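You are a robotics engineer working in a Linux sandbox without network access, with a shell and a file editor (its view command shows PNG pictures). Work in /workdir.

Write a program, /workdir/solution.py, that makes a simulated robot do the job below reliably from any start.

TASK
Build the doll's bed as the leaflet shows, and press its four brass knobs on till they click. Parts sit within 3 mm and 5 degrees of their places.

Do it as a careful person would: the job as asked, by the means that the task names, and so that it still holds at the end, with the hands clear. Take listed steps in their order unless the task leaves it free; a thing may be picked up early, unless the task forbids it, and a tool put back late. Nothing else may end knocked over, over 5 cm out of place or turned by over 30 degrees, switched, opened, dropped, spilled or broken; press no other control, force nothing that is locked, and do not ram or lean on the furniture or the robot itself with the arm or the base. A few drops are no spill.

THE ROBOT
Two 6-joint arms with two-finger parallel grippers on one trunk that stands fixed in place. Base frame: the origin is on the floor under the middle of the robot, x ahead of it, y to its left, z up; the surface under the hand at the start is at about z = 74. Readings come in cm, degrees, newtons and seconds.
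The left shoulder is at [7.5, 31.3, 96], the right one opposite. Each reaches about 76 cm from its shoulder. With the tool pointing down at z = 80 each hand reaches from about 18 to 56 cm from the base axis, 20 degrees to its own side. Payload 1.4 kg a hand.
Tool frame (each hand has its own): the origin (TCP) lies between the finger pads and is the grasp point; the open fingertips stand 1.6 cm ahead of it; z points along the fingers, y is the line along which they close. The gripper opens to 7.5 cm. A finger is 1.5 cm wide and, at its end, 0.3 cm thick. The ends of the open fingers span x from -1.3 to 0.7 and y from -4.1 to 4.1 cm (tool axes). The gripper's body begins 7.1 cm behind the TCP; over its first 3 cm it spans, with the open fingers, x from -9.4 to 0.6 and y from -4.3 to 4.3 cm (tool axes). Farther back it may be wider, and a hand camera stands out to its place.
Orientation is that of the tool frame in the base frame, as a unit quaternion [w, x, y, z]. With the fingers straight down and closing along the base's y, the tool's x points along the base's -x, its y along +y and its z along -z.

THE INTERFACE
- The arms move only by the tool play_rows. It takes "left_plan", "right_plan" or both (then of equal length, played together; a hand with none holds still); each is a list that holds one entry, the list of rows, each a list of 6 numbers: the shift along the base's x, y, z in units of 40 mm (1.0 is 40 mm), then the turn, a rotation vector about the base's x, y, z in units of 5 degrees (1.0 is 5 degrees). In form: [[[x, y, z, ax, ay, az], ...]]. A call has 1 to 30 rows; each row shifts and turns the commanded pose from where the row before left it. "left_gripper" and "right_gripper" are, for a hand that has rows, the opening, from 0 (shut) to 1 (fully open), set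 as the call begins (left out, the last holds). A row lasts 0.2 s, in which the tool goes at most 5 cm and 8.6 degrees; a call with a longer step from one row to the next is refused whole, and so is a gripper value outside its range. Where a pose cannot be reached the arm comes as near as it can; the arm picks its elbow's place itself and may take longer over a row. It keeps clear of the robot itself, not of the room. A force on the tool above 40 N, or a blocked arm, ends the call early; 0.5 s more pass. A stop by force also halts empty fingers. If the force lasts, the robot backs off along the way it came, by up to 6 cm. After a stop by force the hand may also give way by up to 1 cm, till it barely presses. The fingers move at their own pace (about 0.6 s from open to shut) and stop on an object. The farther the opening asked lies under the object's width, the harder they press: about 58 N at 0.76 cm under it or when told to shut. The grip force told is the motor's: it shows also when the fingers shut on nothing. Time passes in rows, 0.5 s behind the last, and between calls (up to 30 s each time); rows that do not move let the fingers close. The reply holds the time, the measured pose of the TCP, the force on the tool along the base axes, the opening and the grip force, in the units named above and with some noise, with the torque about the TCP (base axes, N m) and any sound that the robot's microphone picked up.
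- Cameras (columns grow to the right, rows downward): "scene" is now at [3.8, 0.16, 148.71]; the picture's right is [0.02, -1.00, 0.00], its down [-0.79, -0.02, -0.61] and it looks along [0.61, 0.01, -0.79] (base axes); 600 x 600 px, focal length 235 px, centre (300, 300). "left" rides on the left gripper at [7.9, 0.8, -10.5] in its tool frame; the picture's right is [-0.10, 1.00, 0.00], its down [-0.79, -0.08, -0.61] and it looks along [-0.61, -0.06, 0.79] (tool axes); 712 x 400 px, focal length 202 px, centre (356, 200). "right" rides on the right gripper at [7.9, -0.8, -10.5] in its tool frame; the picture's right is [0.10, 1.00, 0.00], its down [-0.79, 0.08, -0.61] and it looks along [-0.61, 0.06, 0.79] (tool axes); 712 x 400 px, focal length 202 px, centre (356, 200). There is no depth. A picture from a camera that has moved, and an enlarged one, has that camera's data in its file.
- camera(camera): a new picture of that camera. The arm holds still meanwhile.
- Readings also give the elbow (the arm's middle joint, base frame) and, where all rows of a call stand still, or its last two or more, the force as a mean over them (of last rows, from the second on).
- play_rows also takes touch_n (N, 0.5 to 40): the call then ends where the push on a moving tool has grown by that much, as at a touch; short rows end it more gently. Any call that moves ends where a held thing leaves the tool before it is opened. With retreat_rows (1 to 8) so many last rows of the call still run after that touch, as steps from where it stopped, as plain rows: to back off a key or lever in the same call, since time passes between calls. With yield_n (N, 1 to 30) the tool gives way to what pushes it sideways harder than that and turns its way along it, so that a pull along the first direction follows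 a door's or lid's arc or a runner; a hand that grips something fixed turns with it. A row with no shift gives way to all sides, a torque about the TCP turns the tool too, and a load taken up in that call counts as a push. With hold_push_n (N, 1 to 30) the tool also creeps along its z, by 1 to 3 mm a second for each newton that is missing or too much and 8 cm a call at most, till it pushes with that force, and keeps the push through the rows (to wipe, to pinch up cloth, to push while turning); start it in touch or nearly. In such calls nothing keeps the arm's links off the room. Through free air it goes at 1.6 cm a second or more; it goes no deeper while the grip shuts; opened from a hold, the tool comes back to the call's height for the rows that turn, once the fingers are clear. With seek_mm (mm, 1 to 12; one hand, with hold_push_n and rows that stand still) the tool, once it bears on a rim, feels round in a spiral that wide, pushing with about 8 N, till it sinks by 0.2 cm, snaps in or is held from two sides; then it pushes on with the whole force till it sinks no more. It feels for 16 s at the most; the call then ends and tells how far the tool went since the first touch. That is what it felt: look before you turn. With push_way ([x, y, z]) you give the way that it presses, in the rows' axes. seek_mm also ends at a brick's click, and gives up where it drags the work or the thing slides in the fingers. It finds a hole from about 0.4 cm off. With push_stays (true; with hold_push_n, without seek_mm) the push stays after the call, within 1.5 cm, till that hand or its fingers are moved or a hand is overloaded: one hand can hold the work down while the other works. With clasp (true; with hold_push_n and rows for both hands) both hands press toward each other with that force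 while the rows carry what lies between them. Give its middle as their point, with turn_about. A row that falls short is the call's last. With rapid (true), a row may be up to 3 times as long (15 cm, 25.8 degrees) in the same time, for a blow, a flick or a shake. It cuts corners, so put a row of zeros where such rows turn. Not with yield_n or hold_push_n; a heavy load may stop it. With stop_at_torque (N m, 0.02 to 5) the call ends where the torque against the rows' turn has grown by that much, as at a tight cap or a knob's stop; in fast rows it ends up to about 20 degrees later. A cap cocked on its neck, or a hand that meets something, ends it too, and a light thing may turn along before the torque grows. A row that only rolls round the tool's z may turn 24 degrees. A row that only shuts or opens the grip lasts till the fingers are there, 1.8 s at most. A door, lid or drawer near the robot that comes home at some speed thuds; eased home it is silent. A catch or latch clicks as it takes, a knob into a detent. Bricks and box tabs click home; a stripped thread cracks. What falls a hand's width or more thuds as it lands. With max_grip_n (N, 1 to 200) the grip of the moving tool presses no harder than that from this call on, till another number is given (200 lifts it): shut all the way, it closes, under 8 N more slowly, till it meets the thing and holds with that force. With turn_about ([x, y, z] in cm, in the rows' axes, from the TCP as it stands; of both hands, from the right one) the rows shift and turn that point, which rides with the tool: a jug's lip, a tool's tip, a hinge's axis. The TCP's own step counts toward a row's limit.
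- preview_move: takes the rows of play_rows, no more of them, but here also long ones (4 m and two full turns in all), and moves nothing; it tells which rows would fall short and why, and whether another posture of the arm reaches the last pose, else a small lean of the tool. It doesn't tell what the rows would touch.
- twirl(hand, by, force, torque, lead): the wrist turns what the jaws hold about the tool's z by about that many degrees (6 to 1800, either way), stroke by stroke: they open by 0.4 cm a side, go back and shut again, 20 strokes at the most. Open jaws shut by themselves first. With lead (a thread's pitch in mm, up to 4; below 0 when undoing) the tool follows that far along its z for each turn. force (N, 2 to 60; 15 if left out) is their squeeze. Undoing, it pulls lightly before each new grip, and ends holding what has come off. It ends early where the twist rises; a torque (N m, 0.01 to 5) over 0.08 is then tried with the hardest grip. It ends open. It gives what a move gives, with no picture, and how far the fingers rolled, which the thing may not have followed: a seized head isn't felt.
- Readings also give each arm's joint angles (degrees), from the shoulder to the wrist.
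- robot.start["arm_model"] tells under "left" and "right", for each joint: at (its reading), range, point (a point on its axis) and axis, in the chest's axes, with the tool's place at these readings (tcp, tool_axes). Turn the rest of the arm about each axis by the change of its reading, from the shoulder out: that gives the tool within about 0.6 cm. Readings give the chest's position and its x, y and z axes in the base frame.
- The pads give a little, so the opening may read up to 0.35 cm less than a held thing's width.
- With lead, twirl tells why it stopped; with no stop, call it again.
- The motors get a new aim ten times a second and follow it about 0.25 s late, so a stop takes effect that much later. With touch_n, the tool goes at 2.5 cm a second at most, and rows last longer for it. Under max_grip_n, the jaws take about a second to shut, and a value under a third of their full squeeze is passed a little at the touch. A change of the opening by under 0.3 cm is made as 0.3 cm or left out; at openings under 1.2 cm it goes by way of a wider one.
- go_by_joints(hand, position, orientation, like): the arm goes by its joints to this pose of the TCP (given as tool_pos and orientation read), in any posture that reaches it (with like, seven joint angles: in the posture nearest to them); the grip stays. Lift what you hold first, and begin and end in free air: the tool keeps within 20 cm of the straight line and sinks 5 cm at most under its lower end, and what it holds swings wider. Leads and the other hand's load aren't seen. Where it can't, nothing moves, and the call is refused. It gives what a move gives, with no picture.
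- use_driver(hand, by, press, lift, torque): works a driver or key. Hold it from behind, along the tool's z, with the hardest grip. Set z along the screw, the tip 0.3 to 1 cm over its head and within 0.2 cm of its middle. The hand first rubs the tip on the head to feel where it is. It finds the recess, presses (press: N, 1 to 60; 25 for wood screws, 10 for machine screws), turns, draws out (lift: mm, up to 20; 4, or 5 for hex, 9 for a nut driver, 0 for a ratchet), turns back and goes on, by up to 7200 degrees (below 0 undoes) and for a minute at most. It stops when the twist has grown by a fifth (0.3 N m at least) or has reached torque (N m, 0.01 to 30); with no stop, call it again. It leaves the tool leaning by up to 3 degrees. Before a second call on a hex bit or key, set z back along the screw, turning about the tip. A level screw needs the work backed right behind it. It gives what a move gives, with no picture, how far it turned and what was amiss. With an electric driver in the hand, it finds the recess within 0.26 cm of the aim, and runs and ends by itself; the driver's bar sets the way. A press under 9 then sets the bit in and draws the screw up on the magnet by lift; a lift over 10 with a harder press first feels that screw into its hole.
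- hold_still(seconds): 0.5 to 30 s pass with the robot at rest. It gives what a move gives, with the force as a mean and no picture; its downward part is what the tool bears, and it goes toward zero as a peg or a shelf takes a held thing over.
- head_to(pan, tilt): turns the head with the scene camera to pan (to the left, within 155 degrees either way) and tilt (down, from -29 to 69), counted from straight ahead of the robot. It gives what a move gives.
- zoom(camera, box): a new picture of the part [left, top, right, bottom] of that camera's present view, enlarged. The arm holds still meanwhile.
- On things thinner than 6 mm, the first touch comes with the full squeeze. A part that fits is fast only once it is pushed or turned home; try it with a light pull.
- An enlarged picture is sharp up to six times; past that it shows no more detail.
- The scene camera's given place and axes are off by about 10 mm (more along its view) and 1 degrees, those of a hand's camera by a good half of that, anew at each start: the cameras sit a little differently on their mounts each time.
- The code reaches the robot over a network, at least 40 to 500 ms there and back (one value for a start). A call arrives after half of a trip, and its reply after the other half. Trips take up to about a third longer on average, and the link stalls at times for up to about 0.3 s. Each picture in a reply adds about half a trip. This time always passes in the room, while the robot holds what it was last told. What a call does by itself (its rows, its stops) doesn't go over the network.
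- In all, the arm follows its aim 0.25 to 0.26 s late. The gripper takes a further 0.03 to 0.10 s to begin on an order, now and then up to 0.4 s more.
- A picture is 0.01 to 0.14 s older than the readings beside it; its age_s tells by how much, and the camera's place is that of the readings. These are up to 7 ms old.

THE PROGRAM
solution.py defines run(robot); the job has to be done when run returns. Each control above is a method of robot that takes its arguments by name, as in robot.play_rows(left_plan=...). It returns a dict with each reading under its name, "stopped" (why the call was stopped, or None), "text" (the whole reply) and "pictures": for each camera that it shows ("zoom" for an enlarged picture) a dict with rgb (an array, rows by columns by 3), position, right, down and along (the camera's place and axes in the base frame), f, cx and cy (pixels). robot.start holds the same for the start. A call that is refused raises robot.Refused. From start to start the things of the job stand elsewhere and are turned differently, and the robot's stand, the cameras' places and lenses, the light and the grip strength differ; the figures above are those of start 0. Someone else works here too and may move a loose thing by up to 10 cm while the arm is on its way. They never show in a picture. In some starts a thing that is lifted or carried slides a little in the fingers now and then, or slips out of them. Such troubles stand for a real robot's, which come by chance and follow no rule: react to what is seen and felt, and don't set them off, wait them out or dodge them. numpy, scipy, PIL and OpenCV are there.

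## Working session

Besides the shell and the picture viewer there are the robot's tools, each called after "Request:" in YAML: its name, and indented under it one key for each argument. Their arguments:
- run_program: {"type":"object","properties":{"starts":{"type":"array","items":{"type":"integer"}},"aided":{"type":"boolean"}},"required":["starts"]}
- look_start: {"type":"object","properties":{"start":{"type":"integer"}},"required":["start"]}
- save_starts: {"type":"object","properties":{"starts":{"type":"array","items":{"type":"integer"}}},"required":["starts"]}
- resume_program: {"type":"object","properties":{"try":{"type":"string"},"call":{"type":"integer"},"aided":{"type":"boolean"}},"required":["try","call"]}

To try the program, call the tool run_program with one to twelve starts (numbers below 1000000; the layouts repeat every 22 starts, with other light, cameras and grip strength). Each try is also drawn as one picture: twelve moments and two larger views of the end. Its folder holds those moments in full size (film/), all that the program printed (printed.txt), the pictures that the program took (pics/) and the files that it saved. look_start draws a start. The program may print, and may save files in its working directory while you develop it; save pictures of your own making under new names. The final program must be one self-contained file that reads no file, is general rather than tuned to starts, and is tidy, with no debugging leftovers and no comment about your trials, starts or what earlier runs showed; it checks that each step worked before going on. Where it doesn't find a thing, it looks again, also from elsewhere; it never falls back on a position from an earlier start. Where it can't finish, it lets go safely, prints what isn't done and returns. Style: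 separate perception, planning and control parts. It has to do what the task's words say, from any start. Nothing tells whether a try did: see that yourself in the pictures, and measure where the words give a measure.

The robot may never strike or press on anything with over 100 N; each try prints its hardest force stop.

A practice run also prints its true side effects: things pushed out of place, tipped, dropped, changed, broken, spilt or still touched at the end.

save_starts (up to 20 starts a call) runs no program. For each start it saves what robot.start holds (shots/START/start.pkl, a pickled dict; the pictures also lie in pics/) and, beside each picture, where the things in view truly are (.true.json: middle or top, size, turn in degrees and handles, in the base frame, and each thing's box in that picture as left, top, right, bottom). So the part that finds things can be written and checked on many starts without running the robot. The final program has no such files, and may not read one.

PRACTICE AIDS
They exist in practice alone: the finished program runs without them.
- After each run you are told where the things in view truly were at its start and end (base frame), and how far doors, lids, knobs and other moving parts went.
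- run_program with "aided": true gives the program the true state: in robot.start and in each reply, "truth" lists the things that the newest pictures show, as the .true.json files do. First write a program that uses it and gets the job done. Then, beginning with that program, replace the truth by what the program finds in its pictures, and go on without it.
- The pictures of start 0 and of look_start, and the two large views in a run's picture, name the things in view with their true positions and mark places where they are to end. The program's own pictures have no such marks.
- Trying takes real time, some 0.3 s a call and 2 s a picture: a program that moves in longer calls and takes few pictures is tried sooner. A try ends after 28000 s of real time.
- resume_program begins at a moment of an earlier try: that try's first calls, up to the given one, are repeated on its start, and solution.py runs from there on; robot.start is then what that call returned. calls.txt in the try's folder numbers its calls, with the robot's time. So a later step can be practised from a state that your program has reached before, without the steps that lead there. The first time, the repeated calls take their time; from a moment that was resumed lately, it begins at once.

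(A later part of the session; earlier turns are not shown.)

```bash
cd /workdir; wc -l src/*.py dev/*; cat src/a_geometry.py
```

```text
  224 src/a_geometry.py
  105 src/b_models.py
  212 src/b_robot.py
  279 src/c_fit.py
  218 src/d_find.py
   99 src/f_drive.py
   37 dev/base.py
    3 dev/build.sh
   27 dev/draw.py
    4 dev/env.py
   36 dev/kin.py
   14 dev/mont.py
   49 dev/param.py
    8 dev/surv.py
   16 dev/truth.py
   12 dev/util.py
 1343 total
"""Builds the doll's bed: two ends, two rails, five slats, two heart panels, four knobs.

Lengths are in cm and angles in degrees unless a name says otherwise.
Sections: geometry, models, perception, planning, control, the job.
"""
import itertools

import cv2
import numpy as np
from scipy import ndimage
from scipy.spatial import ConvexHull
from scipy.spatial.transform import Rotation

cv2.setNumThreads(1)

# ======================================================================================
# Geometry
# ======================================================================================

EX, EY, EZ = np.eye(3)


def unit(v):
    v = np.asarray(v, float)
    return v / np.maximum(np.linalg.norm(v, axis=-1, keepdims=True), 1e-12)


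def norm(v):
    return float(np.linalg.norm(v))


def cross(a, b):
    return a[..., [1, 2, 0]] * b[..., [2, 0, 1]] - a[..., [2, 0, 1]] * b[..., [1, 2, 0]]


def rot(axis, degrees):
    """Rotation matrix about a unit axis."""
    x, y, z = axis
    c, s = np.cos(np.radians(degrees)), np.sin(np.radians(degrees))
    k = 1 - c
    return np.array([[c + x * x * k, x * y * k - z * s, x * z * k + y * s],
                     [y * x * k + z * s, c + y * y * k, y * z * k - x * s],
                     [z * x * k - y * s, z * y * k + x * s, c + z * z * k]])


def rot_vec(radians):
    return rot(unit(radians), np.degrees(norm(radians)))


def turn_of(matrix):
    """Rotation vector (radians) of a rotation matrix."""
    return Rotation.from_matrix(matrix).as_rotvec()


def wrap(degrees, period=360.0):
    return (degrees + period / 2) % period - period / 2


class Pose:
    """A rigid transform; `a @ b` chains two, calling one maps points."""

    def __init__(self, p=(0, 0, 0), R=None):
        self.p = np.array(p, float)
        self.R = np.eye(3) if R is None else np.array(R, float)

    def __matmul__(self, other):
        return Pose(self.p + self.R @ other.p, self.R @ other.R)

    def __call__(self, points):
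        return np.asarray(points, float) @ self.R.T + self.p

    @property
    def inv(self):
        return Pose(-self.R.T @ self.p, self.R.T)

    @property
    def yaw(self):
        return float(np.degrees(np.arctan2(self.R[1, 0], self.R[0, 0])))

    @property
    def tilt(self):
        return float(np.degrees(np.arccos(np.clip(self.R[2, 2], -1, 1))))

    def shifted(self, shift):
        return Pose(self.p + shift, self.R)

    def turned(self, R, about):
        return Pose(about + R @ (self.p - about), R @ self.R)

    def twist_to(self, other):
        """Shift and turn (radians) that lead to another pose."""
        return np.r_[other.p - self.p, turn_of(other.R @ self.R.T)]

    def gap_to(self, other):
        """Distance and angle to another pose."""
        twist = self.twist_to(other)
        return norm(twist[:3]), float(np.degrees(norm(twist[3:])))

    def toward(self, other, share):
        R = rot_vec(share * turn_of(other.R @ self.R.T)) @ self.R
        return Pose(self.p + share * (other.p - self.p), R)


def flat_pose(x, y, z, yaw):
    return Pose((x, y, z), rot(EZ, yaw))


def box(x0, x1, y0, y1, z0, z1):
    return np.array(list(itertools.product((x0, x1), (y0, y1), (z0, z1))), float)


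def prism(outline, axis, low, high):
    """Corners of a convex outline drawn out along one axis."""
    outline = np.array(outline, float)
    return np.vstack([np.insert(outline, axis, level, axis=1) for level in (low, high)])


def lathe(profile, sides=24):
    """Corners of a convex (radius, height) profile turned about z."""
    angle = np.arange(sides) * 2 * np.pi / sides
    return np.array([(r * np.cos(a), r * np.sin(a), z) for r, z in profile for a in angle])


def mirrored(pieces, axis=0):
    sign = np.where(np.arange(3) == axis, -1, 1)
    return list(pieces) + [piece * sign for piece in pieces]


class Solid:
    """A union of convex pieces, with points along those edges that a camera can see.

    `lines` are edges drawn on its faces, `bulk` a few boxes that enclose it, and `veil` is
    the margin within which it counts as hiding what lies behind it.
    """

    def __init__(self, pieces, lines=(), bulk=None, spacing=0.08, sharp=30.0, veil=0.0):
        self.veil = veil
        self.corners = np.vstack(pieces)
        self.low, self.high = self.corners.min(0), self.corners.max(0)
        self.centre = (self.low + self.high) / 2
        self.radius = norm(self.high - self.low) / 2
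        self.bulk = np.array([(b.min(0), b.max(0)) for b in bulk or [self.corners]])
        hulls = [ConvexHull(piece) for piece in pieces]
        planes = [np.unique(hull.equations.round(6) + 0.0, axis=0) for hull in hulls]
        self.planes = np.vstack(planes)
        self.first_plane = np.cumsum([0] + [len(p) for p in planes[:-1]])
        rows = [row for hull in hulls for row in self._hull_edges(hull, spacing)]
        edges = self._creases(np.vstack(rows))
        drawn = [self._sample(np.array(a), np.array(b), np.array(n), np.array(n), spacing)
                 for a, b, n in lines]
        edges = np.vstack([edges] + drawn)
        self.points, self.tangents, self.normals_a, self.normals_b = np.split(edges, 4, axis=1)
        bend = np.sum(self.normals_a * self.normals_b, 1)
        self.sharp = (bend < np.cos(np.radians(sharp))) | (bend > 0.99999)

    @staticmethod
    def _sample(a, b, normal_a, normal_b, spacing):
        count = max(1, int(round(norm(b - a) / spacing)))
        points = a + (np.arange(count)[:, None] + 0.5) / count * (b - a)
        return np.c_[points, np.tile(np.r_[unit(b - a), normal_a, normal_b], (count, 1))]

    def _hull_edges(self, hull, spacing):
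        normals = hull.equations[:, :3]
        for i, neighbours in enumerate(hull.neighbors):
            for k, j in enumerate(neighbours):
                if j > i and normals[i] @ normals[j] < 0.9995:
                    a, b = hull.points[np.delete(hull.simplices[i], k)]
                    yield self._sample(a, b, normals[i], normals[j], spacing)

    def _creases(self, edges):
        """Drops the seams between pieces; inner corners count as lines on a face."""
        points, tangents, first, second = np.split(edges, 4, axis=1)
        angle = (np.arange(24) + 0.37) * np.pi / 12
        ring = (np.cos(angle)[:, None, None] * first
                + np.sin(angle)[:, None, None] * cross(tangents, first))
        inside = np.array([self.depth(points + 0.02 * way) > 0 for way in ring])
        own = (np.sum(ring * first, 2) < 0) & (np.sum(ring * second, 2) < 0)
        filled = inside.sum(0)
        alone = filled == own.sum(0)
        keep = alone | ((np.abs(filled - 12) > 1) & (filled < 22))
        outward = unit(np.sum(ring * ~inside[..., None], 0))
        edges = np.c_[points, tangents, np.where(alone[:, None], first, outward),
                      np.where(alone[:, None], second, outward)]
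        return edges[keep]

    def depth(self, points):
        """How deep points lie in the solid; below zero outside."""
        height = points @ self.planes[:, :3].T + self.planes[:, 3]
        return -np.maximum.reduceat(height, self.first_plane, axis=1).min(1)

    def hides(self, points, eye, grow=-0.015):
        """Whether the solid, grown by a margin, lies between the eye and each point."""
        rays = eye - points
        offset = self.centre - points
        share = np.clip(np.sum(offset * rays, 1) / np.sum(rays * rays, 1), 0, 1)
        near = np.linalg.norm(offset - share[:, None] * rays, axis=1) < self.radius + abs(grow)
        hidden = np.zeros(len(points), bool)
        if near.any():
            height = points[near] @ self.planes[:, :3].T + self.planes[:, 3] - grow
            slope = rays[near] @ self.planes[:, :3].T
            slope = np.where(np.abs(slope) < 1e-9, 1e-9, slope)
            meets = -height / slope
            enter = np.maximum.reduceat(np.where(slope < 0, meets, 0), self.first_plane, axis=1)
            leave = np.minimum.reduceat(np.where(slope > 0, meets, 1), self.first_plane, axis=1)
            hidden[near] = (np.maximum(enter, 0) < np.minimum(leave, 1)).any(1)
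        return hidden


class Frame:
    """A pose that may ride on another frame; a frame with a solid is a body."""

    def __init__(self, local, parent=None, solid=None):
        self.local, self.parent, self.solid = local, parent, solid

    @property
    def pose(self):
        return self.local if self.parent is None else self.parent.pose @ self.local

    def place(self, pose, parent=None):
        self.parent = parent
        self.local = pose if parent is None else parent.pose.inv @ pose

    def rides_on(self, frame):
        return self is frame or (self.parent is not None and self.parent.rides_on(frame))
```

```bash
cd /workdir; cat src/b_models.py src/b_robot.py
```

```text
# ======================================================================================
# Models of the parts (x along a part, z up, origin under its middle) and of the bed
# ======================================================================================

BOARD_HALF, BOARD_THICK, BOARD_RIM = np.array([18.0, 44.0]), 0.9, 0.4
END_SPACING, RAIL_X, RAIL_Z, BAR_TOP = 27.0, 5.8, 4.2, 7.2
SLAT_PITCH, SLAT_Z = 4.8, 6.0
PEG_X, PEG_HEIGHT, KNOB_MIDDLE = 8.55, 0.7, 1.7
POST_TOP = {"tall": 16.6, "short": 12.6}


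def ring(radius, z, normal, sides=16):
    points = lathe([(radius, z)], sides)
    return [(points[k - 1], points[k], normal) for k in range(sides)]


def end_solid(top):
    notch_in, notch_out = RAIL_X - 0.68, RAIL_X + 0.68
    half = [box(8.0, 9.6, -1.1, 1.1, 1.0, top),
            box(7.4, 8.0, 0.37, 1.1, 1.0, top),
            box(7.4, 8.0, -1.1, -0.37, 1.0, top),
            box(7.4, 8.0, -0.37, 0.37, 1.0, BAR_TOP),
            prism([(-2.6, 0), (2.6, 0), (2.6, 0.45), (1.1, 1), (-1.1, 1), (-2.6, 0.45)], 0, 7.4, 9.6),
            prism([(notch_out, 5.7), (7.4, 5.7), (7.4, BAR_TOP), (notch_out + 0.15, BAR_TOP),
                   (notch_out, 7.05)], 1, -0.6, 0.6),
            lathe([(0.3, top), (0.3, top + 0.55), (0.19, top + PEG_HEIGHT)], 16) + (PEG_X, 0, 0)]
    side = [(notch_in, 5.7), (notch_in, 7.05), (notch_in - 0.15, BAR_TOP)]
    bar = [box(-7.4, 7.4, -0.6, 0.6, 3.2, 5.7),
           prism(side + [(-x, z) for x, z in side], 1, -0.6, 0.6)]
    bulk = mirrored([box(7.4, 9.6, -1.1, 1.1, 0, top), half[4], half[6]])
    return Solid(mirrored(half) + bar, bulk=bulk + [box(-7.4, 7.4, -0.6, 0.6, 3.2, BAR_TOP)])


def rail_solid():
    def tooth(x0, x1, bevel):
        return prism([(x0, 2.4), (x1, 2.4), (x1, 2.85), (x1 - bevel, 3), (x0 + 0.15, 3), (x0, 2.85)],
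                     1, -0.6, 0.6)

    half = [box(14.18, 15.2, -0.6, 0.6, 0, 1.5), tooth(1.07, SLAT_PITCH - 1.07, 0.15),
            tooth(SLAT_PITCH + 1.07, 2 * SLAT_PITCH - 1.07, 0.15), tooth(2 * SLAT_PITCH + 1.07, 15.2, 0)]
    return Solid(mirrored(half) + [box(-12.82, 12.82, -0.6, 0.6, 0, 1.5),
                                   box(-15.2, 15.2, -0.6, 0.6, 1.5, 2.4)])


def slat_solid():
    boss = [(-4.92, 0), (4.92, 0), (5.12, 0.3), (5.12, 0.6), (-5.12, 0.6), (-5.12, 0.3)]
    return Solid([box(-7, 7, -1, 1, 0.6, 1.5), prism(boss, 1, -1, 1)])


def panel_solid(shoulder, top, heart_tip):
    arch = [(6.6 * np.cos(a), shoulder + (top - shoulder) * np.sin(a))
            for a in np.linspace(0, np.pi, 17)]
    plate = [(-7.7, 0), (7.7, 0), (7.9, 0.25), (7.9, shoulder), (-7.9, shoulder), (-7.9, 0.25)]
    lobe = [(0, 0)] + [(0.72 + 0.85 * np.cos(a), 2.13 + 0.85 * np.sin(a))
                       for a in np.radians(np.linspace(-41, 148, 9))]
    heart = [((sx * a[0], 0.302 * sy, heart_tip + a[1]), (sx * b[0], 0.302 * sy, heart_tip + b[1]),
              (0, sy, 0)) for a, b in zip(lobe, lobe[1:]) for sx in (-1, 1) for sy in (-1, 1)]
    pieces = [prism(plate, 1, -0.3, 0.3), prism(arch, 1, -0.3, 0.3)]
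    return Solid(pieces, heart, bulk=pieces)


def knob_solid():
    """The knob has its origin in the middle of the ball and its hole toward -z."""
    base = [(0.9, 0), (0.9, 0.45), (0.7, 0.75)]
    ball = [(0.7, 0.75), (1.1, 1.35), (1.1, 2.1), (0.7, 2.68), (0.35, 2.8)]
    return Solid([lathe(profile, 32) - (0, 0, KNOB_MIDDLE) for profile in (base, ball)],
                 ring(0.33, -KNOB_MIDDLE, -EZ) + ring(0.705, 2.685 - KNOB_MIDDLE, EZ), sharp=60)


def board_solid():
    """The board has its origin in the middle of the felt."""
    (x, y), (a, b) = BOARD_HALF, BOARD_HALF - BOARD_RIM
    felt = [(-a, -b, 0), (a, -b, 0), (a, b, 0), (-a, b, 0)]
    return Solid([box(-x, x, -y, y, -BOARD_THICK, 0)],
                 [(felt[k - 1], felt[k], (0, 0, 1)) for k in range(4)], spacing=0.25)


def holder_solid():
    return Solid(mirrored([box(-5, 5, 2.9, 4.5, 0.6, 2.8)], 1)
                 + [box(-5, 5, -2.1, 2.1, 0.6, 2.8), box(-5, 5, -4.5, 4.5, 0, 0.6)])


SOLIDS = {"tall end": end_solid(POST_TOP["tall"]), "short end": end_solid(POST_TOP["short"]),
          "rail": rail_solid(), "slat": slat_solid(), "knob": knob_solid(),
          "tall panel": panel_solid(8.9, 11.1, 4.0), "short panel": panel_solid(4.9, 6.1, 1.5),
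          "holder": holder_solid(), "board": board_solid()}

COUNTS = {"tall end": 1, "short end": 1, "tall panel": 1, "short panel": 1, "slat": 5, "rail": 2, "knob": 4}

# The ways in which a part can lie, as turns about its own x axis, the usual one first.
ROLLS = {"end": (0, 90), "panel": (0, 90), "slat": (0, 90, -90, 180), "rail": (0, 90, -90, 180),
         "knob": (90, 0, 162), "holder": (0,)}


def family(kind):
    return kind.split()[-1]


def resting(kind, R, x, y, floor):
    """The pose in which a part with these axes rests on a floor, its middle over (x, y)."""
    solid = SOLIDS[kind]
    middle = R @ solid.centre
    return Pose((x - middle[0], y - middle[1], floor - (solid.corners @ R[2]).min()), R)


# ======================================================================================
# Models of the robot (the gripper in its tool frame)
# ======================================================================================

FULL_OPENING, TIP_Z = 7.5, 1.6

# Cuts through a finger: z, front x, back x, and inner and outer y from its gripping face.
FINGER_CUTS = np.array([(TIP_Z, 0.6, -0.5, 0, 0.26), (0, 0.66, -1.96, 0, 0.5),
                        (-1, 0.66, -2.84, 0.07, 0.71), (-3, 0.72, -4.64, 0.2, 1.43),
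                        (-4.2, 0.75, -6.8, 0.26, 1.9), (-5, 0.78, -9.6, 0.3, 2.2)])


def finger_solid(side):
    cuts = [box(back, front, side * inner, side * outer, z, z)
            for z, front, back, inner, outer in FINGER_CUTS]
    pieces = [np.vstack(pair) for pair in zip(cuts, cuts[1:])]
    return Solid(pieces, bulk=pieces, sharp=100, veil=0.12)


def screen(*boxes):
    pieces = [box(*limits) for limits in boxes]
    return Solid(pieces, bulk=pieces, spacing=50, veil=0.2)


FINGER_SOLIDS = {side: finger_solid(side) for side in (1, -1)}
FINGER_FEET = {side: screen((-9.8, 0.8, -2 * side, 2.2 * side, -6.8, -5)) for side in (1, -1)}
PALM = screen((-10, 0.6, -4.9, 4.9, -9.3, -5.6), (-7.5, -1.3, -3.1, 3.1, -20, -9))
CAMERA_MOUNT = screen((-2, 8, -2, 2, -12.6, -11), (6.5, 12, -3.3, 3.3, -15, -9.5))
LINK_SCREENS = {1: screen((-6.5, 6.5, -6.5, 6.5, 0, 32)),
                2: screen((-10.5, -1.5, -4.5, 4.5, -3, 28)),
                3: screen((-4, 4, -4, 4, -3, 4), (-11.5, -3.5, -3.4, 3.4, 3, 11))}


def beads(start, end, radius, count):
    return np.c_[np.linspace(start, end, count), np.full(count, radius)]


def finger_balls():
    """Balls (x, y, z, radius) that fill the finger on the side of +y."""
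    balls = []
    for z in (TIP_Z - 0.14, 1.0, 0.4, -0.4, -1.4, -2.6, -3.8, -5.0):
        _, front, back, _, outer = (np.interp(-z, -FINGER_CUTS[:, 0], c) for c in FINGER_CUTS.T)
        r = outer / 2
        count = int(np.ceil((front - back) / (0.7 + 1.2 * r))) + 1
        balls.append(beads((front - r, r, z), (back + r, r, z), r, count))
    return np.vstack(balls + [beads((-0.4, 1.1, -6.2), (-8.8, 1.1, -6.2), 1.4, 4)])


FINGER_BALLS = finger_balls()
PALM_BALLS = np.vstack([beads((-1.2, y, -7.6), (-8.2, y, -7.6), 2.3, 4) for y in (-3, 0, 3)]
                       + [beads((-4.4, 0, -11), (-4.4, 0, -17), 3.8, 3),
                          beads((0.5, 0, -11.8), (5.5, 0, -11.8), 1.6, 3),
                          beads((9.3, -0.8, -12.3), (9.3, 0.8, -12.3), 3.0, 2)])
LINK_BALLS = {1: beads((0, 0, 16), (0, 0, 26.4), 7.0, 2), 2: beads((-6, 0, 4), (-6, 0, 24.5), 5.5, 5),
              3: beads((-5, 0, 7.4), (-8.5, 0, 7.4), 4.3, 2)}
TRUNK_BOXES = np.array([[(-15, -42, 0), (17.5, 42, 92)], [(-6, -6, 90), (8, 6, 160)]], float)


def gripper_balls(opening):
    finger = FINGER_BALLS + (0, opening / 2, 0, 0)
    return np.vstack([finger, finger * (1, -1, 1, 1), PALM_BALLS])


def spin(axis, degrees):
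    """Rotation matrices about axis 0, 1 or 2 for an array of angles."""
    c, s = np.cos(np.radians(degrees)), np.sin(np.radians(degrees))
    a, b = (axis + 1) % 3, (axis + 2) % 3
    R = np.zeros(np.shape(degrees) + (3, 3))
    R[..., axis, axis], R[..., a, a], R[..., b, b], R[..., a, b], R[..., b, a] = 1, c, c, -s, s
    return R


class Linkage:
    """Kinematics of one arm. Joint angles count from the upright pose, alike for both arms."""

    AXES = (2, 1, 1, 1, 0, 2)
    LINKS = np.array([(2, 0, 0), (0, 0, 26.4), (-6, 0, 24.5), (0, 0, 7.4), (0, 0, 0), (4.4, 0, 16.63)])
    LISTED = [0, 1, 3, 4, 5, 6]
    UPRIGHT = np.array([0, 0, 0, 0, 90, 0])
    STRAIGHTEST_ELBOW = 22.0

    def __init__(self, model, chest):
        self.base = np.r_[model["point"][0][:2], model["point"][1][2]] + np.round(chest, 1)
        mirror = np.sign(model["axis"][0][2])
        self.signs = np.array([mirror, 1, 1, 1, mirror, mirror])
        ends = (np.array(model["range"])[self.LISTED].T - self.UPRIGHT) * self.signs
        self.low, self.high = ends.min(0), ends.max(0)
        self.low[2] = self.STRAIGHTEST_ELBOW

    def from_reading(self, angles):
        return (np.array(angles)[self.LISTED] - self.UPRIGHT) * self.signs

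    def chain(self, q):
        """Places of the six joints and the TCP, and the axes of the six links."""
        q = np.asarray(q, float)
        places, axes, R = [np.broadcast_to(self.base, q.shape[:-1] + (3,))], [], np.eye(3)
        for j in range(6):
            R = R @ spin(self.AXES[j], q[..., j])
            axes.append(R)
            places.append(places[-1] + R @ self.LINKS[j])
        return places, axes

    def pose(self, q):
        places, axes = self.chain(q)
        return Pose(places[-1], axes[-1])

    def jacobian(self, q):
        """Shift (cm) and turn (radians) of the tool for a degree of each joint."""
        places, axes = self.chain(q)
        ways = np.array([R[:, k] for R, k in zip(axes, self.AXES)])
        return np.radians(np.c_[cross(ways, places[-1] - np.array(places[:-1])), ways].T)

    def solve(self, p, R):
        """Joint angles, elbow up, for one tool pose or many; NaN where it is too far."""
        wrist = p - R @ self.LINKS[5] - self.base
        swing = np.degrees(np.arctan2(wrist[..., 1], wrist[..., 0]))
        R = spin(2, -swing) @ R
        side = -np.arcsin(np.clip(R[..., 1, 2], -1, 1))
        roll = np.arctan2(R[..., 1, 0], R[..., 1, 1])
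        pitch = (np.arctan2(R[..., 0, 2], R[..., 2, 2]) + 1) % (2 * np.pi) - 1
        out = np.hypot(wrist[..., 0], wrist[..., 1]) - self.LINKS[0, 0] - self.LINKS[3, 2] * np.sin(pitch)
        up = wrist[..., 2] - self.LINKS[3, 2] * np.cos(pitch)
        upper, fore = norm(self.LINKS[1]), norm(self.LINKS[2])
        cosine = (out ** 2 + up ** 2 - upper ** 2 - fore ** 2) / (2 * upper * fore)
        bend = np.arccos(np.where(np.abs(cosine) <= 1, cosine, np.nan))
        shoulder = np.arctan2(out, up) - np.arctan2(fore * np.sin(bend), upper + fore * np.cos(bend))
        elbow = bend - np.arctan2(self.LINKS[2, 0], self.LINKS[2, 2])
        rest = np.degrees([shoulder, elbow, pitch - shoulder - elbow, side, roll])
        return np.stack([swing, *rest], -1)

    def room(self, q):
        """Degrees left to the nearest joint limit."""
        return np.nan_to_num(np.minimum(q - self.low, self.high - q), nan=-99).min(-1)


class Calibration:
    """Tracks how far an arm truly stands from its readings, as a Kalman filter.

    The state holds six joint offsets, the sag of four joints under the arm's weight, a shift of
    the base, and six joint errors that hold only near the pose of the last look.
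    """

    SPREAD = np.r_[np.full(6, 2.0), np.full(4, 0.8), np.full(3, 0.5), 0.15, 0.15, 0.15, 0.3, 0.3, 0.3]
    DRIFT = 0.012
    NEAR = 70.0
    LOCAL = slice(13, 19)

    def __init__(self, linkage):
        self.linkage = linkage
        self.x = np.zeros(len(self.SPREAD))
        self.P = np.diag(self.SPREAD ** 2)
        self.looked_at = np.zeros(6)

    def _kept(self, q):
        return np.exp(-np.linalg.norm(q - self.looked_at, axis=-1) / self.NEAR)

    def _levers(self, q):
        places, axes = self.linkage.chain(q)
        weight = (places[4] + places[6]) / 2
        return np.stack([cross(weight - places[j], -EZ + 0 * weight)[..., None, :]
                         @ axes[j][..., self.linkage.AXES[j], None] / reach
                         for j, reach in ((1, 30), (2, 30), (3, 15), (4, 15))], -1)[..., 0, 0, :]

    def error(self, q):
        """True joint angles less the read ones."""
        error = self.x[:6] + self._kept(q)[..., None] * self.x[self.LOCAL]
        error[..., 1:5] += self.x[6:10] * self._levers(q)
        return error

    @property
    def shift(self):
        return self.x[10:13]

    def chain(self, q):
        places, axes = self.linkage.chain(q + self.error(q))
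        return [place + self.shift for place in places], axes

    def pose(self, q):
        places, axes = self.chain(q)
        return Pose(places[-1], axes[-1])

    def solve(self, p, R):
        """The readings at which the tool truly has this pose."""
        true = self.linkage.solve(p - self.shift, R)
        return true - self.error(true - self.error(true))

    def _predict(self, q):
        kept, scale = self._kept(q), np.ones(len(self.x))
        scale[self.LOCAL] = kept
        fresh = np.full(len(self.x), self.DRIFT ** 2 * (1 - kept))
        fresh[self.LOCAL] = self.SPREAD[self.LOCAL] ** 2 * (1 - kept ** 2 + 0.03)
        J = self.linkage.jacobian(q + self.error(q))
        H = np.c_[J, J[:, 1:5] * self._levers(q), np.eye(6, 3), J]
        return self.x * scale, self.P * np.outer(scale, scale) + np.diag(fresh), H

    def doubt(self, q):
        """Uncertainty of the tool's pose, as a basis for `Fit`."""
        _, P, H = self._predict(q)
        return np.linalg.cholesky(H @ P @ H.T + 1e-12 * np.eye(6))

    def learn(self, q, pose, covariance):
        """Takes in a fitted tool pose; the covariance is in units of `doubt`."""
        doubt, expected = self.doubt(q), self.pose(q)
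        x, P, H = self._predict(q)
        gain = P @ np.linalg.solve(doubt, H).T
        self.x, self.looked_at = x, q.copy()
        for _ in range(2):
            self.x = self.x + gain @ np.linalg.solve(doubt, expected.twist_to(pose))
            expected = self.pose(q)
        self.P = P - gain @ (np.eye(6) - covariance) @ gain.T
```

```bash
cd /workdir; cat src/c_fit.py
```

```text
# ======================================================================================
# Perception: fitting models to the edges in pictures
# ======================================================================================

class View:
    """A picture with the frame of its camera (x right, y down, z along)."""

    BINS = 8

    def __init__(self, picture, camera):
        self.rgb = np.ascontiguousarray(picture["rgb"])
        self.camera = camera
        self.f = float(picture["f"])
        self.centre = np.array([picture["cx"], picture["cy"]], float) - 0.5
        self.size = np.array(self.rgb.shape[1::-1])
        self.log = np.log(self.rgb.astype(np.float32) + 24)
        self.smooth = cv2.GaussianBlur(self.log, (0, 0), 0.9)
        self._edge_maps, self._blurred = {}, {}

    def project(self, points):
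        """Pixels and depths of points."""
        local = self.camera.pose.inv(points)
        depth = local[..., 2]
        return self.centre + self.f * local[..., :2] / np.maximum(depth, 0.1)[..., None], depth

    def shows(self, points, border=2):
        pixels, depth = self.project(points)
        return (depth > 1) & np.all((pixels > border) & (pixels < self.size - 1 - border), -1)

    def rays(self, pixels):
        flat = (np.asarray(pixels, float) - self.centre) / self.f
        return np.concatenate([flat, np.ones_like(flat[..., :1])], -1) @ self.camera.pose.R.T

    def on_level(self, pixels, z):
        rays, eye = self.rays(pixels), self.camera.pose.p
        return eye + rays * ((z - eye[2]) / rays[..., 2:])

    def blurred(self, sigma):
        if sigma not in self._blurred:
            self._blurred[sigma] = cv2.GaussianBlur(self.log, (0, 0), sigma)
        return self._blurred[sigma]

    def cover(self, bodies):
        """Mask of the pixels that these bodies take up."""
        mask = np.zeros(self.rgb.shape[:2], np.uint8)
        for body in bodies:
            for low, high in body.solid.bulk:
                pixels, depth = self.project(body.pose(box(*np.c_[low, high].ravel())))
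                if depth.max() > 1:
                    hull = cv2.convexHull(np.clip(pixels, -9000, 9000).astype(np.int32))
                    cv2.fillConvexPoly(mask, hull, 1)
        return mask

    def edge_map(self, shrink):
        """Edge strength for each direction of the normal, in a shrunken picture."""
        if shrink not in self._edge_maps:
            small = cv2.resize(self.smooth, None, fx=1 / shrink, fy=1 / shrink,
                               interpolation=cv2.INTER_AREA)
            gx, gy = (cv2.Sobel(small, cv2.CV_32F, a, 1 - a, scale=1 / 8) for a in (1, 0))
            total = np.ones((1, 3), np.float32)
            xx, yy, xy = (cv2.transform(a * b, total) for a, b in ((gx, gx), (gy, gy), (gx, gy)))
            power = np.sqrt(xx + yy) + 1e-6
            strength = power / (power + 0.09)
            c, s = (xx - yy) / power ** 2, 2 * xy / power ** 2
            maps = []
            for angle in np.arange(self.BINS) * 2 * np.pi / self.BINS:
                match = np.maximum(c * np.float32(np.cos(angle)) + s * np.float32(np.sin(angle)), 0)
                maps.append(np.pad(cv2.GaussianBlur(strength * match ** 2, (0, 0), 0.8), 1))
            self._edge_maps[shrink] = np.array(maps)
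        return self._edge_maps[shrink]

    def edges_across(self, pixels, normals, reach, keep=4):
        """Offsets and strengths of the clearest edges along each normal."""
        step = max(1.0, reach / 14)
        along = np.arange(-np.ceil(reach / step) - 2, np.ceil(reach / step) + 3) * step
        tangents = normals[:, ::-1] * (1, -1)
        image = self.smooth if step < 1.5 else self.blurred(round(step) * 0.6)
        profile = 0
        for side in (-2.0, 0.0, 2.0):
            grid = (pixels + side * tangents)[:, None] + along[:, None] * normals[:, None]
            profile = profile + cv2.remap(image, grid.astype(np.float32), None, cv2.INTER_LINEAR,
                                          borderMode=cv2.BORDER_REPLICATE) / 3
        slope = np.linalg.norm(profile[:, 2:] - profile[:, :-2], axis=2) / 2
        before, here, after = slope[:, :-2], slope[:, 1:-1], slope[:, 2:]
        peaks = np.where((here >= before) & (here > after), here, 0)
        fine = 0.5 * (before - after) / np.minimum(before - 2 * here + after, -1e-9)
        best = np.argsort(-peaks, axis=1)[:, :keep]
        offsets = np.take_along_axis(along[2:-2] + step * np.clip(fine, -1, 1), best, 1)
        peaks = np.take_along_axis(peaks, best, 1) ** 2
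        return offsets, peaks / (peaks + 0.05 ** 2)


class Outline:
    """Points on the edges of one body that one view shows."""

    def __init__(self, view, body, others, spacing):
        self.view, self.body = view, body
        solid, pose, eye = body.solid, body.pose, view.camera.pose.p
        sight = pose.inv(eye) - solid.points
        face_a, face_b = (np.sum(sight * n, 1) > 0 for n in (solid.normals_a, solid.normals_b))
        index = np.flatnonzero((face_a ^ face_b) | (solid.sharp & face_a))
        index = index[view.shows(pose(solid.points[index]), 3)]
        self.points, self.tangents = solid.points[index], solid.tangents[index]
        self.rim = (face_a ^ face_b)[index]
        pixels, normals, length = self.image()
        direction = np.round(np.arctan2(normals[:, 1], normals[:, 0]) / np.pi * 6) % 6
        cell = np.floor(pixels / spacing)
        key = ((cell[:, 0] * 1000 + cell[:, 1]) * 6 + direction) * 64 + self._line_keys()
        index = np.unique(key, return_index=True)[1]
        index = index[length[index] > 0.2]
        for other in others:
            if len(index):
                into = other.pose.inv
                grow = -0.015 if other is body else other.solid.veil
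                index = index[~other.solid.hides((into @ pose)(self.points[index]), into(eye), grow)]
        self.points, self.tangents, self.rim = (
            a[index] for a in (self.points, self.tangents, self.rim))

    def _line_keys(self):
        foot = self.points - np.sum(self.points * self.tangents, 1)[:, None] * self.tangents
        return np.round(foot @ (3.1, 7.3, 11.7)) % 64

    def image(self):
        """Pixels, unit normals in the picture, and foreshortening of the edge points."""
        pose = self.body.pose
        pixels, depth = self.view.project(pose(self.points))
        way = self.view.project(pose(self.points + 0.01 * self.tangents))[0] - pixels
        length = np.linalg.norm(way, axis=1) * depth / (0.01 * self.view.f)
        return pixels, unit(way)[:, ::-1] * (1, -1), length

    def motion(self, free):
        """Pixel motion of each point for a unit step of each unknown."""
        points, camera = self.body.pose(self.points), self.view.camera.pose
        local = camera.inv(points)
        columns = []
        for frame, basis in free.items():
            sign = self.body.rides_on(frame) - self.view.camera.rides_on(frame)
            axes = np.eye(3) if frame.parent is None else frame.parent.pose.R
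            shift, turn = (axes @ basis[:3]).T, (axes @ basis[3:]).T
            columns.append(sign * (shift + cross(turn[None], (points - frame.pose.p)[:, None])))
        move = np.concatenate(columns, 1) @ camera.R
        flat = local[:, None, :2] / local[:, None, 2:]
        return (move[..., :2] - flat * move[..., 2:]) * (self.view.f / local[:, 2, None, None])


def freedom(shift, turn):
    """Independent uncertainties of a pose: cm along, and degrees about, its parent's axes."""
    basis = np.diag(np.r_[np.broadcast_to(shift, 3), np.radians(np.broadcast_to(turn, 3))])
    return basis[:, basis.any(0)]


def on_table(shift, turn):
    return freedom((shift, shift, 0), (0, 0, turn))


class Fit:
    """Moves frames, each within its uncertainty, till the bodies' edges meet the pictures'."""

    MODEL_ERROR = 0.035

    def __init__(self, views, bodies, free, screens=(), spacing=9):
        self.views, self.bodies, self.free, self.spacing = views, list(bodies), free, spacing
        self.screens = self.bodies + [s for s in screens if s not in self.bodies]
        self.start = {frame: frame.local for frame in free}
        ends = np.cumsum([basis.shape[1] for basis in free.values()])
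        self.slots = {f: slice(e - b.shape[1], e) for (f, b), e in zip(free.items(), ends)}
        self.x = np.zeros(ends[-1])
        self.covariance = np.eye(ends[-1])
        self.support = {}

    def set(self, x):
        self.x = x
        for frame, basis in self.free.items():
            twist, start = basis @ x[self.slots[frame]], self.start[frame]
            frame.local = Pose(start.p + twist[:3], rot_vec(twist[3:]) @ start.R)

    def undo(self):
        self.set(np.zeros_like(self.x))

    def outlines(self, spacing):
        centres = np.array([s.pose(s.solid.centre) for s in self.screens])
        radii = np.array([s.solid.radius + s.solid.veil for s in self.screens])
        found = []
        for view in self.views:
            rays = centres - view.camera.pose.p
            away = np.linalg.norm(rays, axis=1)
            spread = np.where(away > radii, np.arcsin(np.minimum(radii / away, 1)), np.pi)
            frame = unit(view.rays([(0, 0), view.size / 2, view.size]))
            field = np.arccos(frame @ frame[1] - 1e-9).max()
            for i, body in enumerate(self.bodies):
                if np.arccos(unit(rays[i]) @ frame[1] * 0.999999) < field + spread[i]:
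                    apart = np.arccos(unit(rays) @ unit(rays[i]) * 0.999999)
                    before = (apart < spread + spread[i]) & (away - radii < away[i] + radii[i])
                    others = [self.screens[k] for k in np.flatnonzero(before)]
                    found.append(Outline(view, body, others, spacing))
        return [outline for outline in found if len(outline.points) > 2]

    def search(self, tries=2500, most=260):
        """Coarse search for the best overlay within the uncertainties; returns its score."""
        random = np.random.default_rng(0)
        outlines = self.outlines(self.spacing)
        if not outlines:
            return 0.0
        sets = []
        for outline in outlines:
            pixels, normals, _ = outline.image()
            pick = random.permutation(len(pixels))[:max(25, most // len(outlines))]
            angle = np.arctan2(normals[pick, 1], normals[pick, 0])
            bins = np.round(angle / np.pi * View.BINS).astype(int) % View.BINS
            sets.append((outline.view, pixels[pick], bins, outline.motion(self.free)[pick]))
        count = sum(len(pixels) for _, pixels, _, _ in sets)
        spread = sum(np.einsum("nka,nla->kl", m, m) for *_, m in sets) / count
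        power, axes = np.linalg.eigh(spread)
        reach = np.sqrt(np.maximum(power, 1e-9))
        blur = max(1.5, reach.max() / 3.5)
        steps = (random.normal(size=(tries, len(reach))) * 1.2 * reach / np.hypot(reach, blur)) @ axes.T
        while True:
            score = -0.004 * np.sum((self.x + steps) ** 2, 1)
            for view, pixels, bins, motion in sets:
                own = np.sqrt(np.mean(np.sum(motion ** 2, (1, 2))) / reach.dot(reach))
                shrink = int(2 ** np.clip(np.round(np.log2(blur * own / 1.3 + 1e-9)), 0, 4))
                maps = view.edge_map(shrink)
                spots = [np.clip((pixels[:, a] + steps @ motion[..., a].T + 0.5) / shrink + 1,
                                 0, maps.shape[2 - a] - 1).astype(np.int32) for a in (0, 1)]
                score = score + maps[bins, spots[1], spots[0]].sum(1) / count
            order = np.argsort(-score)
            if blur <= 1.5:
                self.set(self.x + steps[order[0]])
                return float(score[order[0]])
            wander = np.minimum(1.0 * blur / reach, 0.8)
            blur = max(1.5, blur / 1.6)
            parents = steps[order[(random.random(tries // 2) ** 2 * tries / 25).astype(int)]]
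            steps = np.vstack([steps[order[:20]],
                               parents + (random.normal(size=parents.shape) * wander) @ axes.T])

    def refine(self, reaches=(8, 4)):
        """Least squares on the nearest edges; `support` then tells how well each body fits."""
        for reach in reaches:
            outlines = self.outlines(self.spacing)
            if not outlines:
                self.support = {}
                return self
            rows, found, noise = [], [], []
            for outline in outlines:
                pixels, normals, _ = outline.image()
                depth = outline.view.project(outline.body.pose(outline.points))[1]
                blurred = np.hypot(0.6, self.MODEL_ERROR * outline.view.f / depth)
                rows.append(np.einsum("nka,na->nk", outline.motion(self.free), normals))
                found.append(outline.view.edges_across(pixels, normals,
                                                       max(reach, 2.5 * np.median(blurred))))
                noise.append(blurred)
            rows, noise = np.vstack(rows), np.concatenate(noise)
            offsets, strength = (np.vstack(part) for part in zip(*found))
            step = np.zeros_like(self.x)
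            for width in np.geomspace(reach / 2, reach / 8, 6):
                miss = offsets - (rows @ step)[:, None]
                like = strength * np.exp(-0.5 * miss ** 2 / (width ** 2 + noise[:, None] ** 2))
                like /= like.sum(1, keepdims=True) + 0.25
                weight = like.sum(1) / noise ** 2 / 3
                normal = rows.T @ (rows * weight[:, None]) + np.eye(len(step))
                pull = rows.T @ (np.sum(like * offsets, 1) / noise ** 2 / 3) - self.x
                step = np.linalg.solve(normal, pull)
            self.set(self.x + step)
        self.covariance = np.linalg.inv(normal)
        hits = np.split(like.sum(1) / 0.8, np.cumsum([len(o.points) for o in outlines])[:-1])
        self.support = {}
        for outline, hit in zip(outlines, hits):
            self.support.setdefault(outline.body, []).extend(hit)
        return self

    def quality(self, body=None):
        """Share of a body's edge points (or of all) that lie on an edge in the pictures."""
        hits = [h for b, own in self.support.items() if body in (None, b) for h in own]
        return float(np.sum(hits) / (len(hits) + 4))

    def seen(self, body):
        return len(self.support.get(body, ()))
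```

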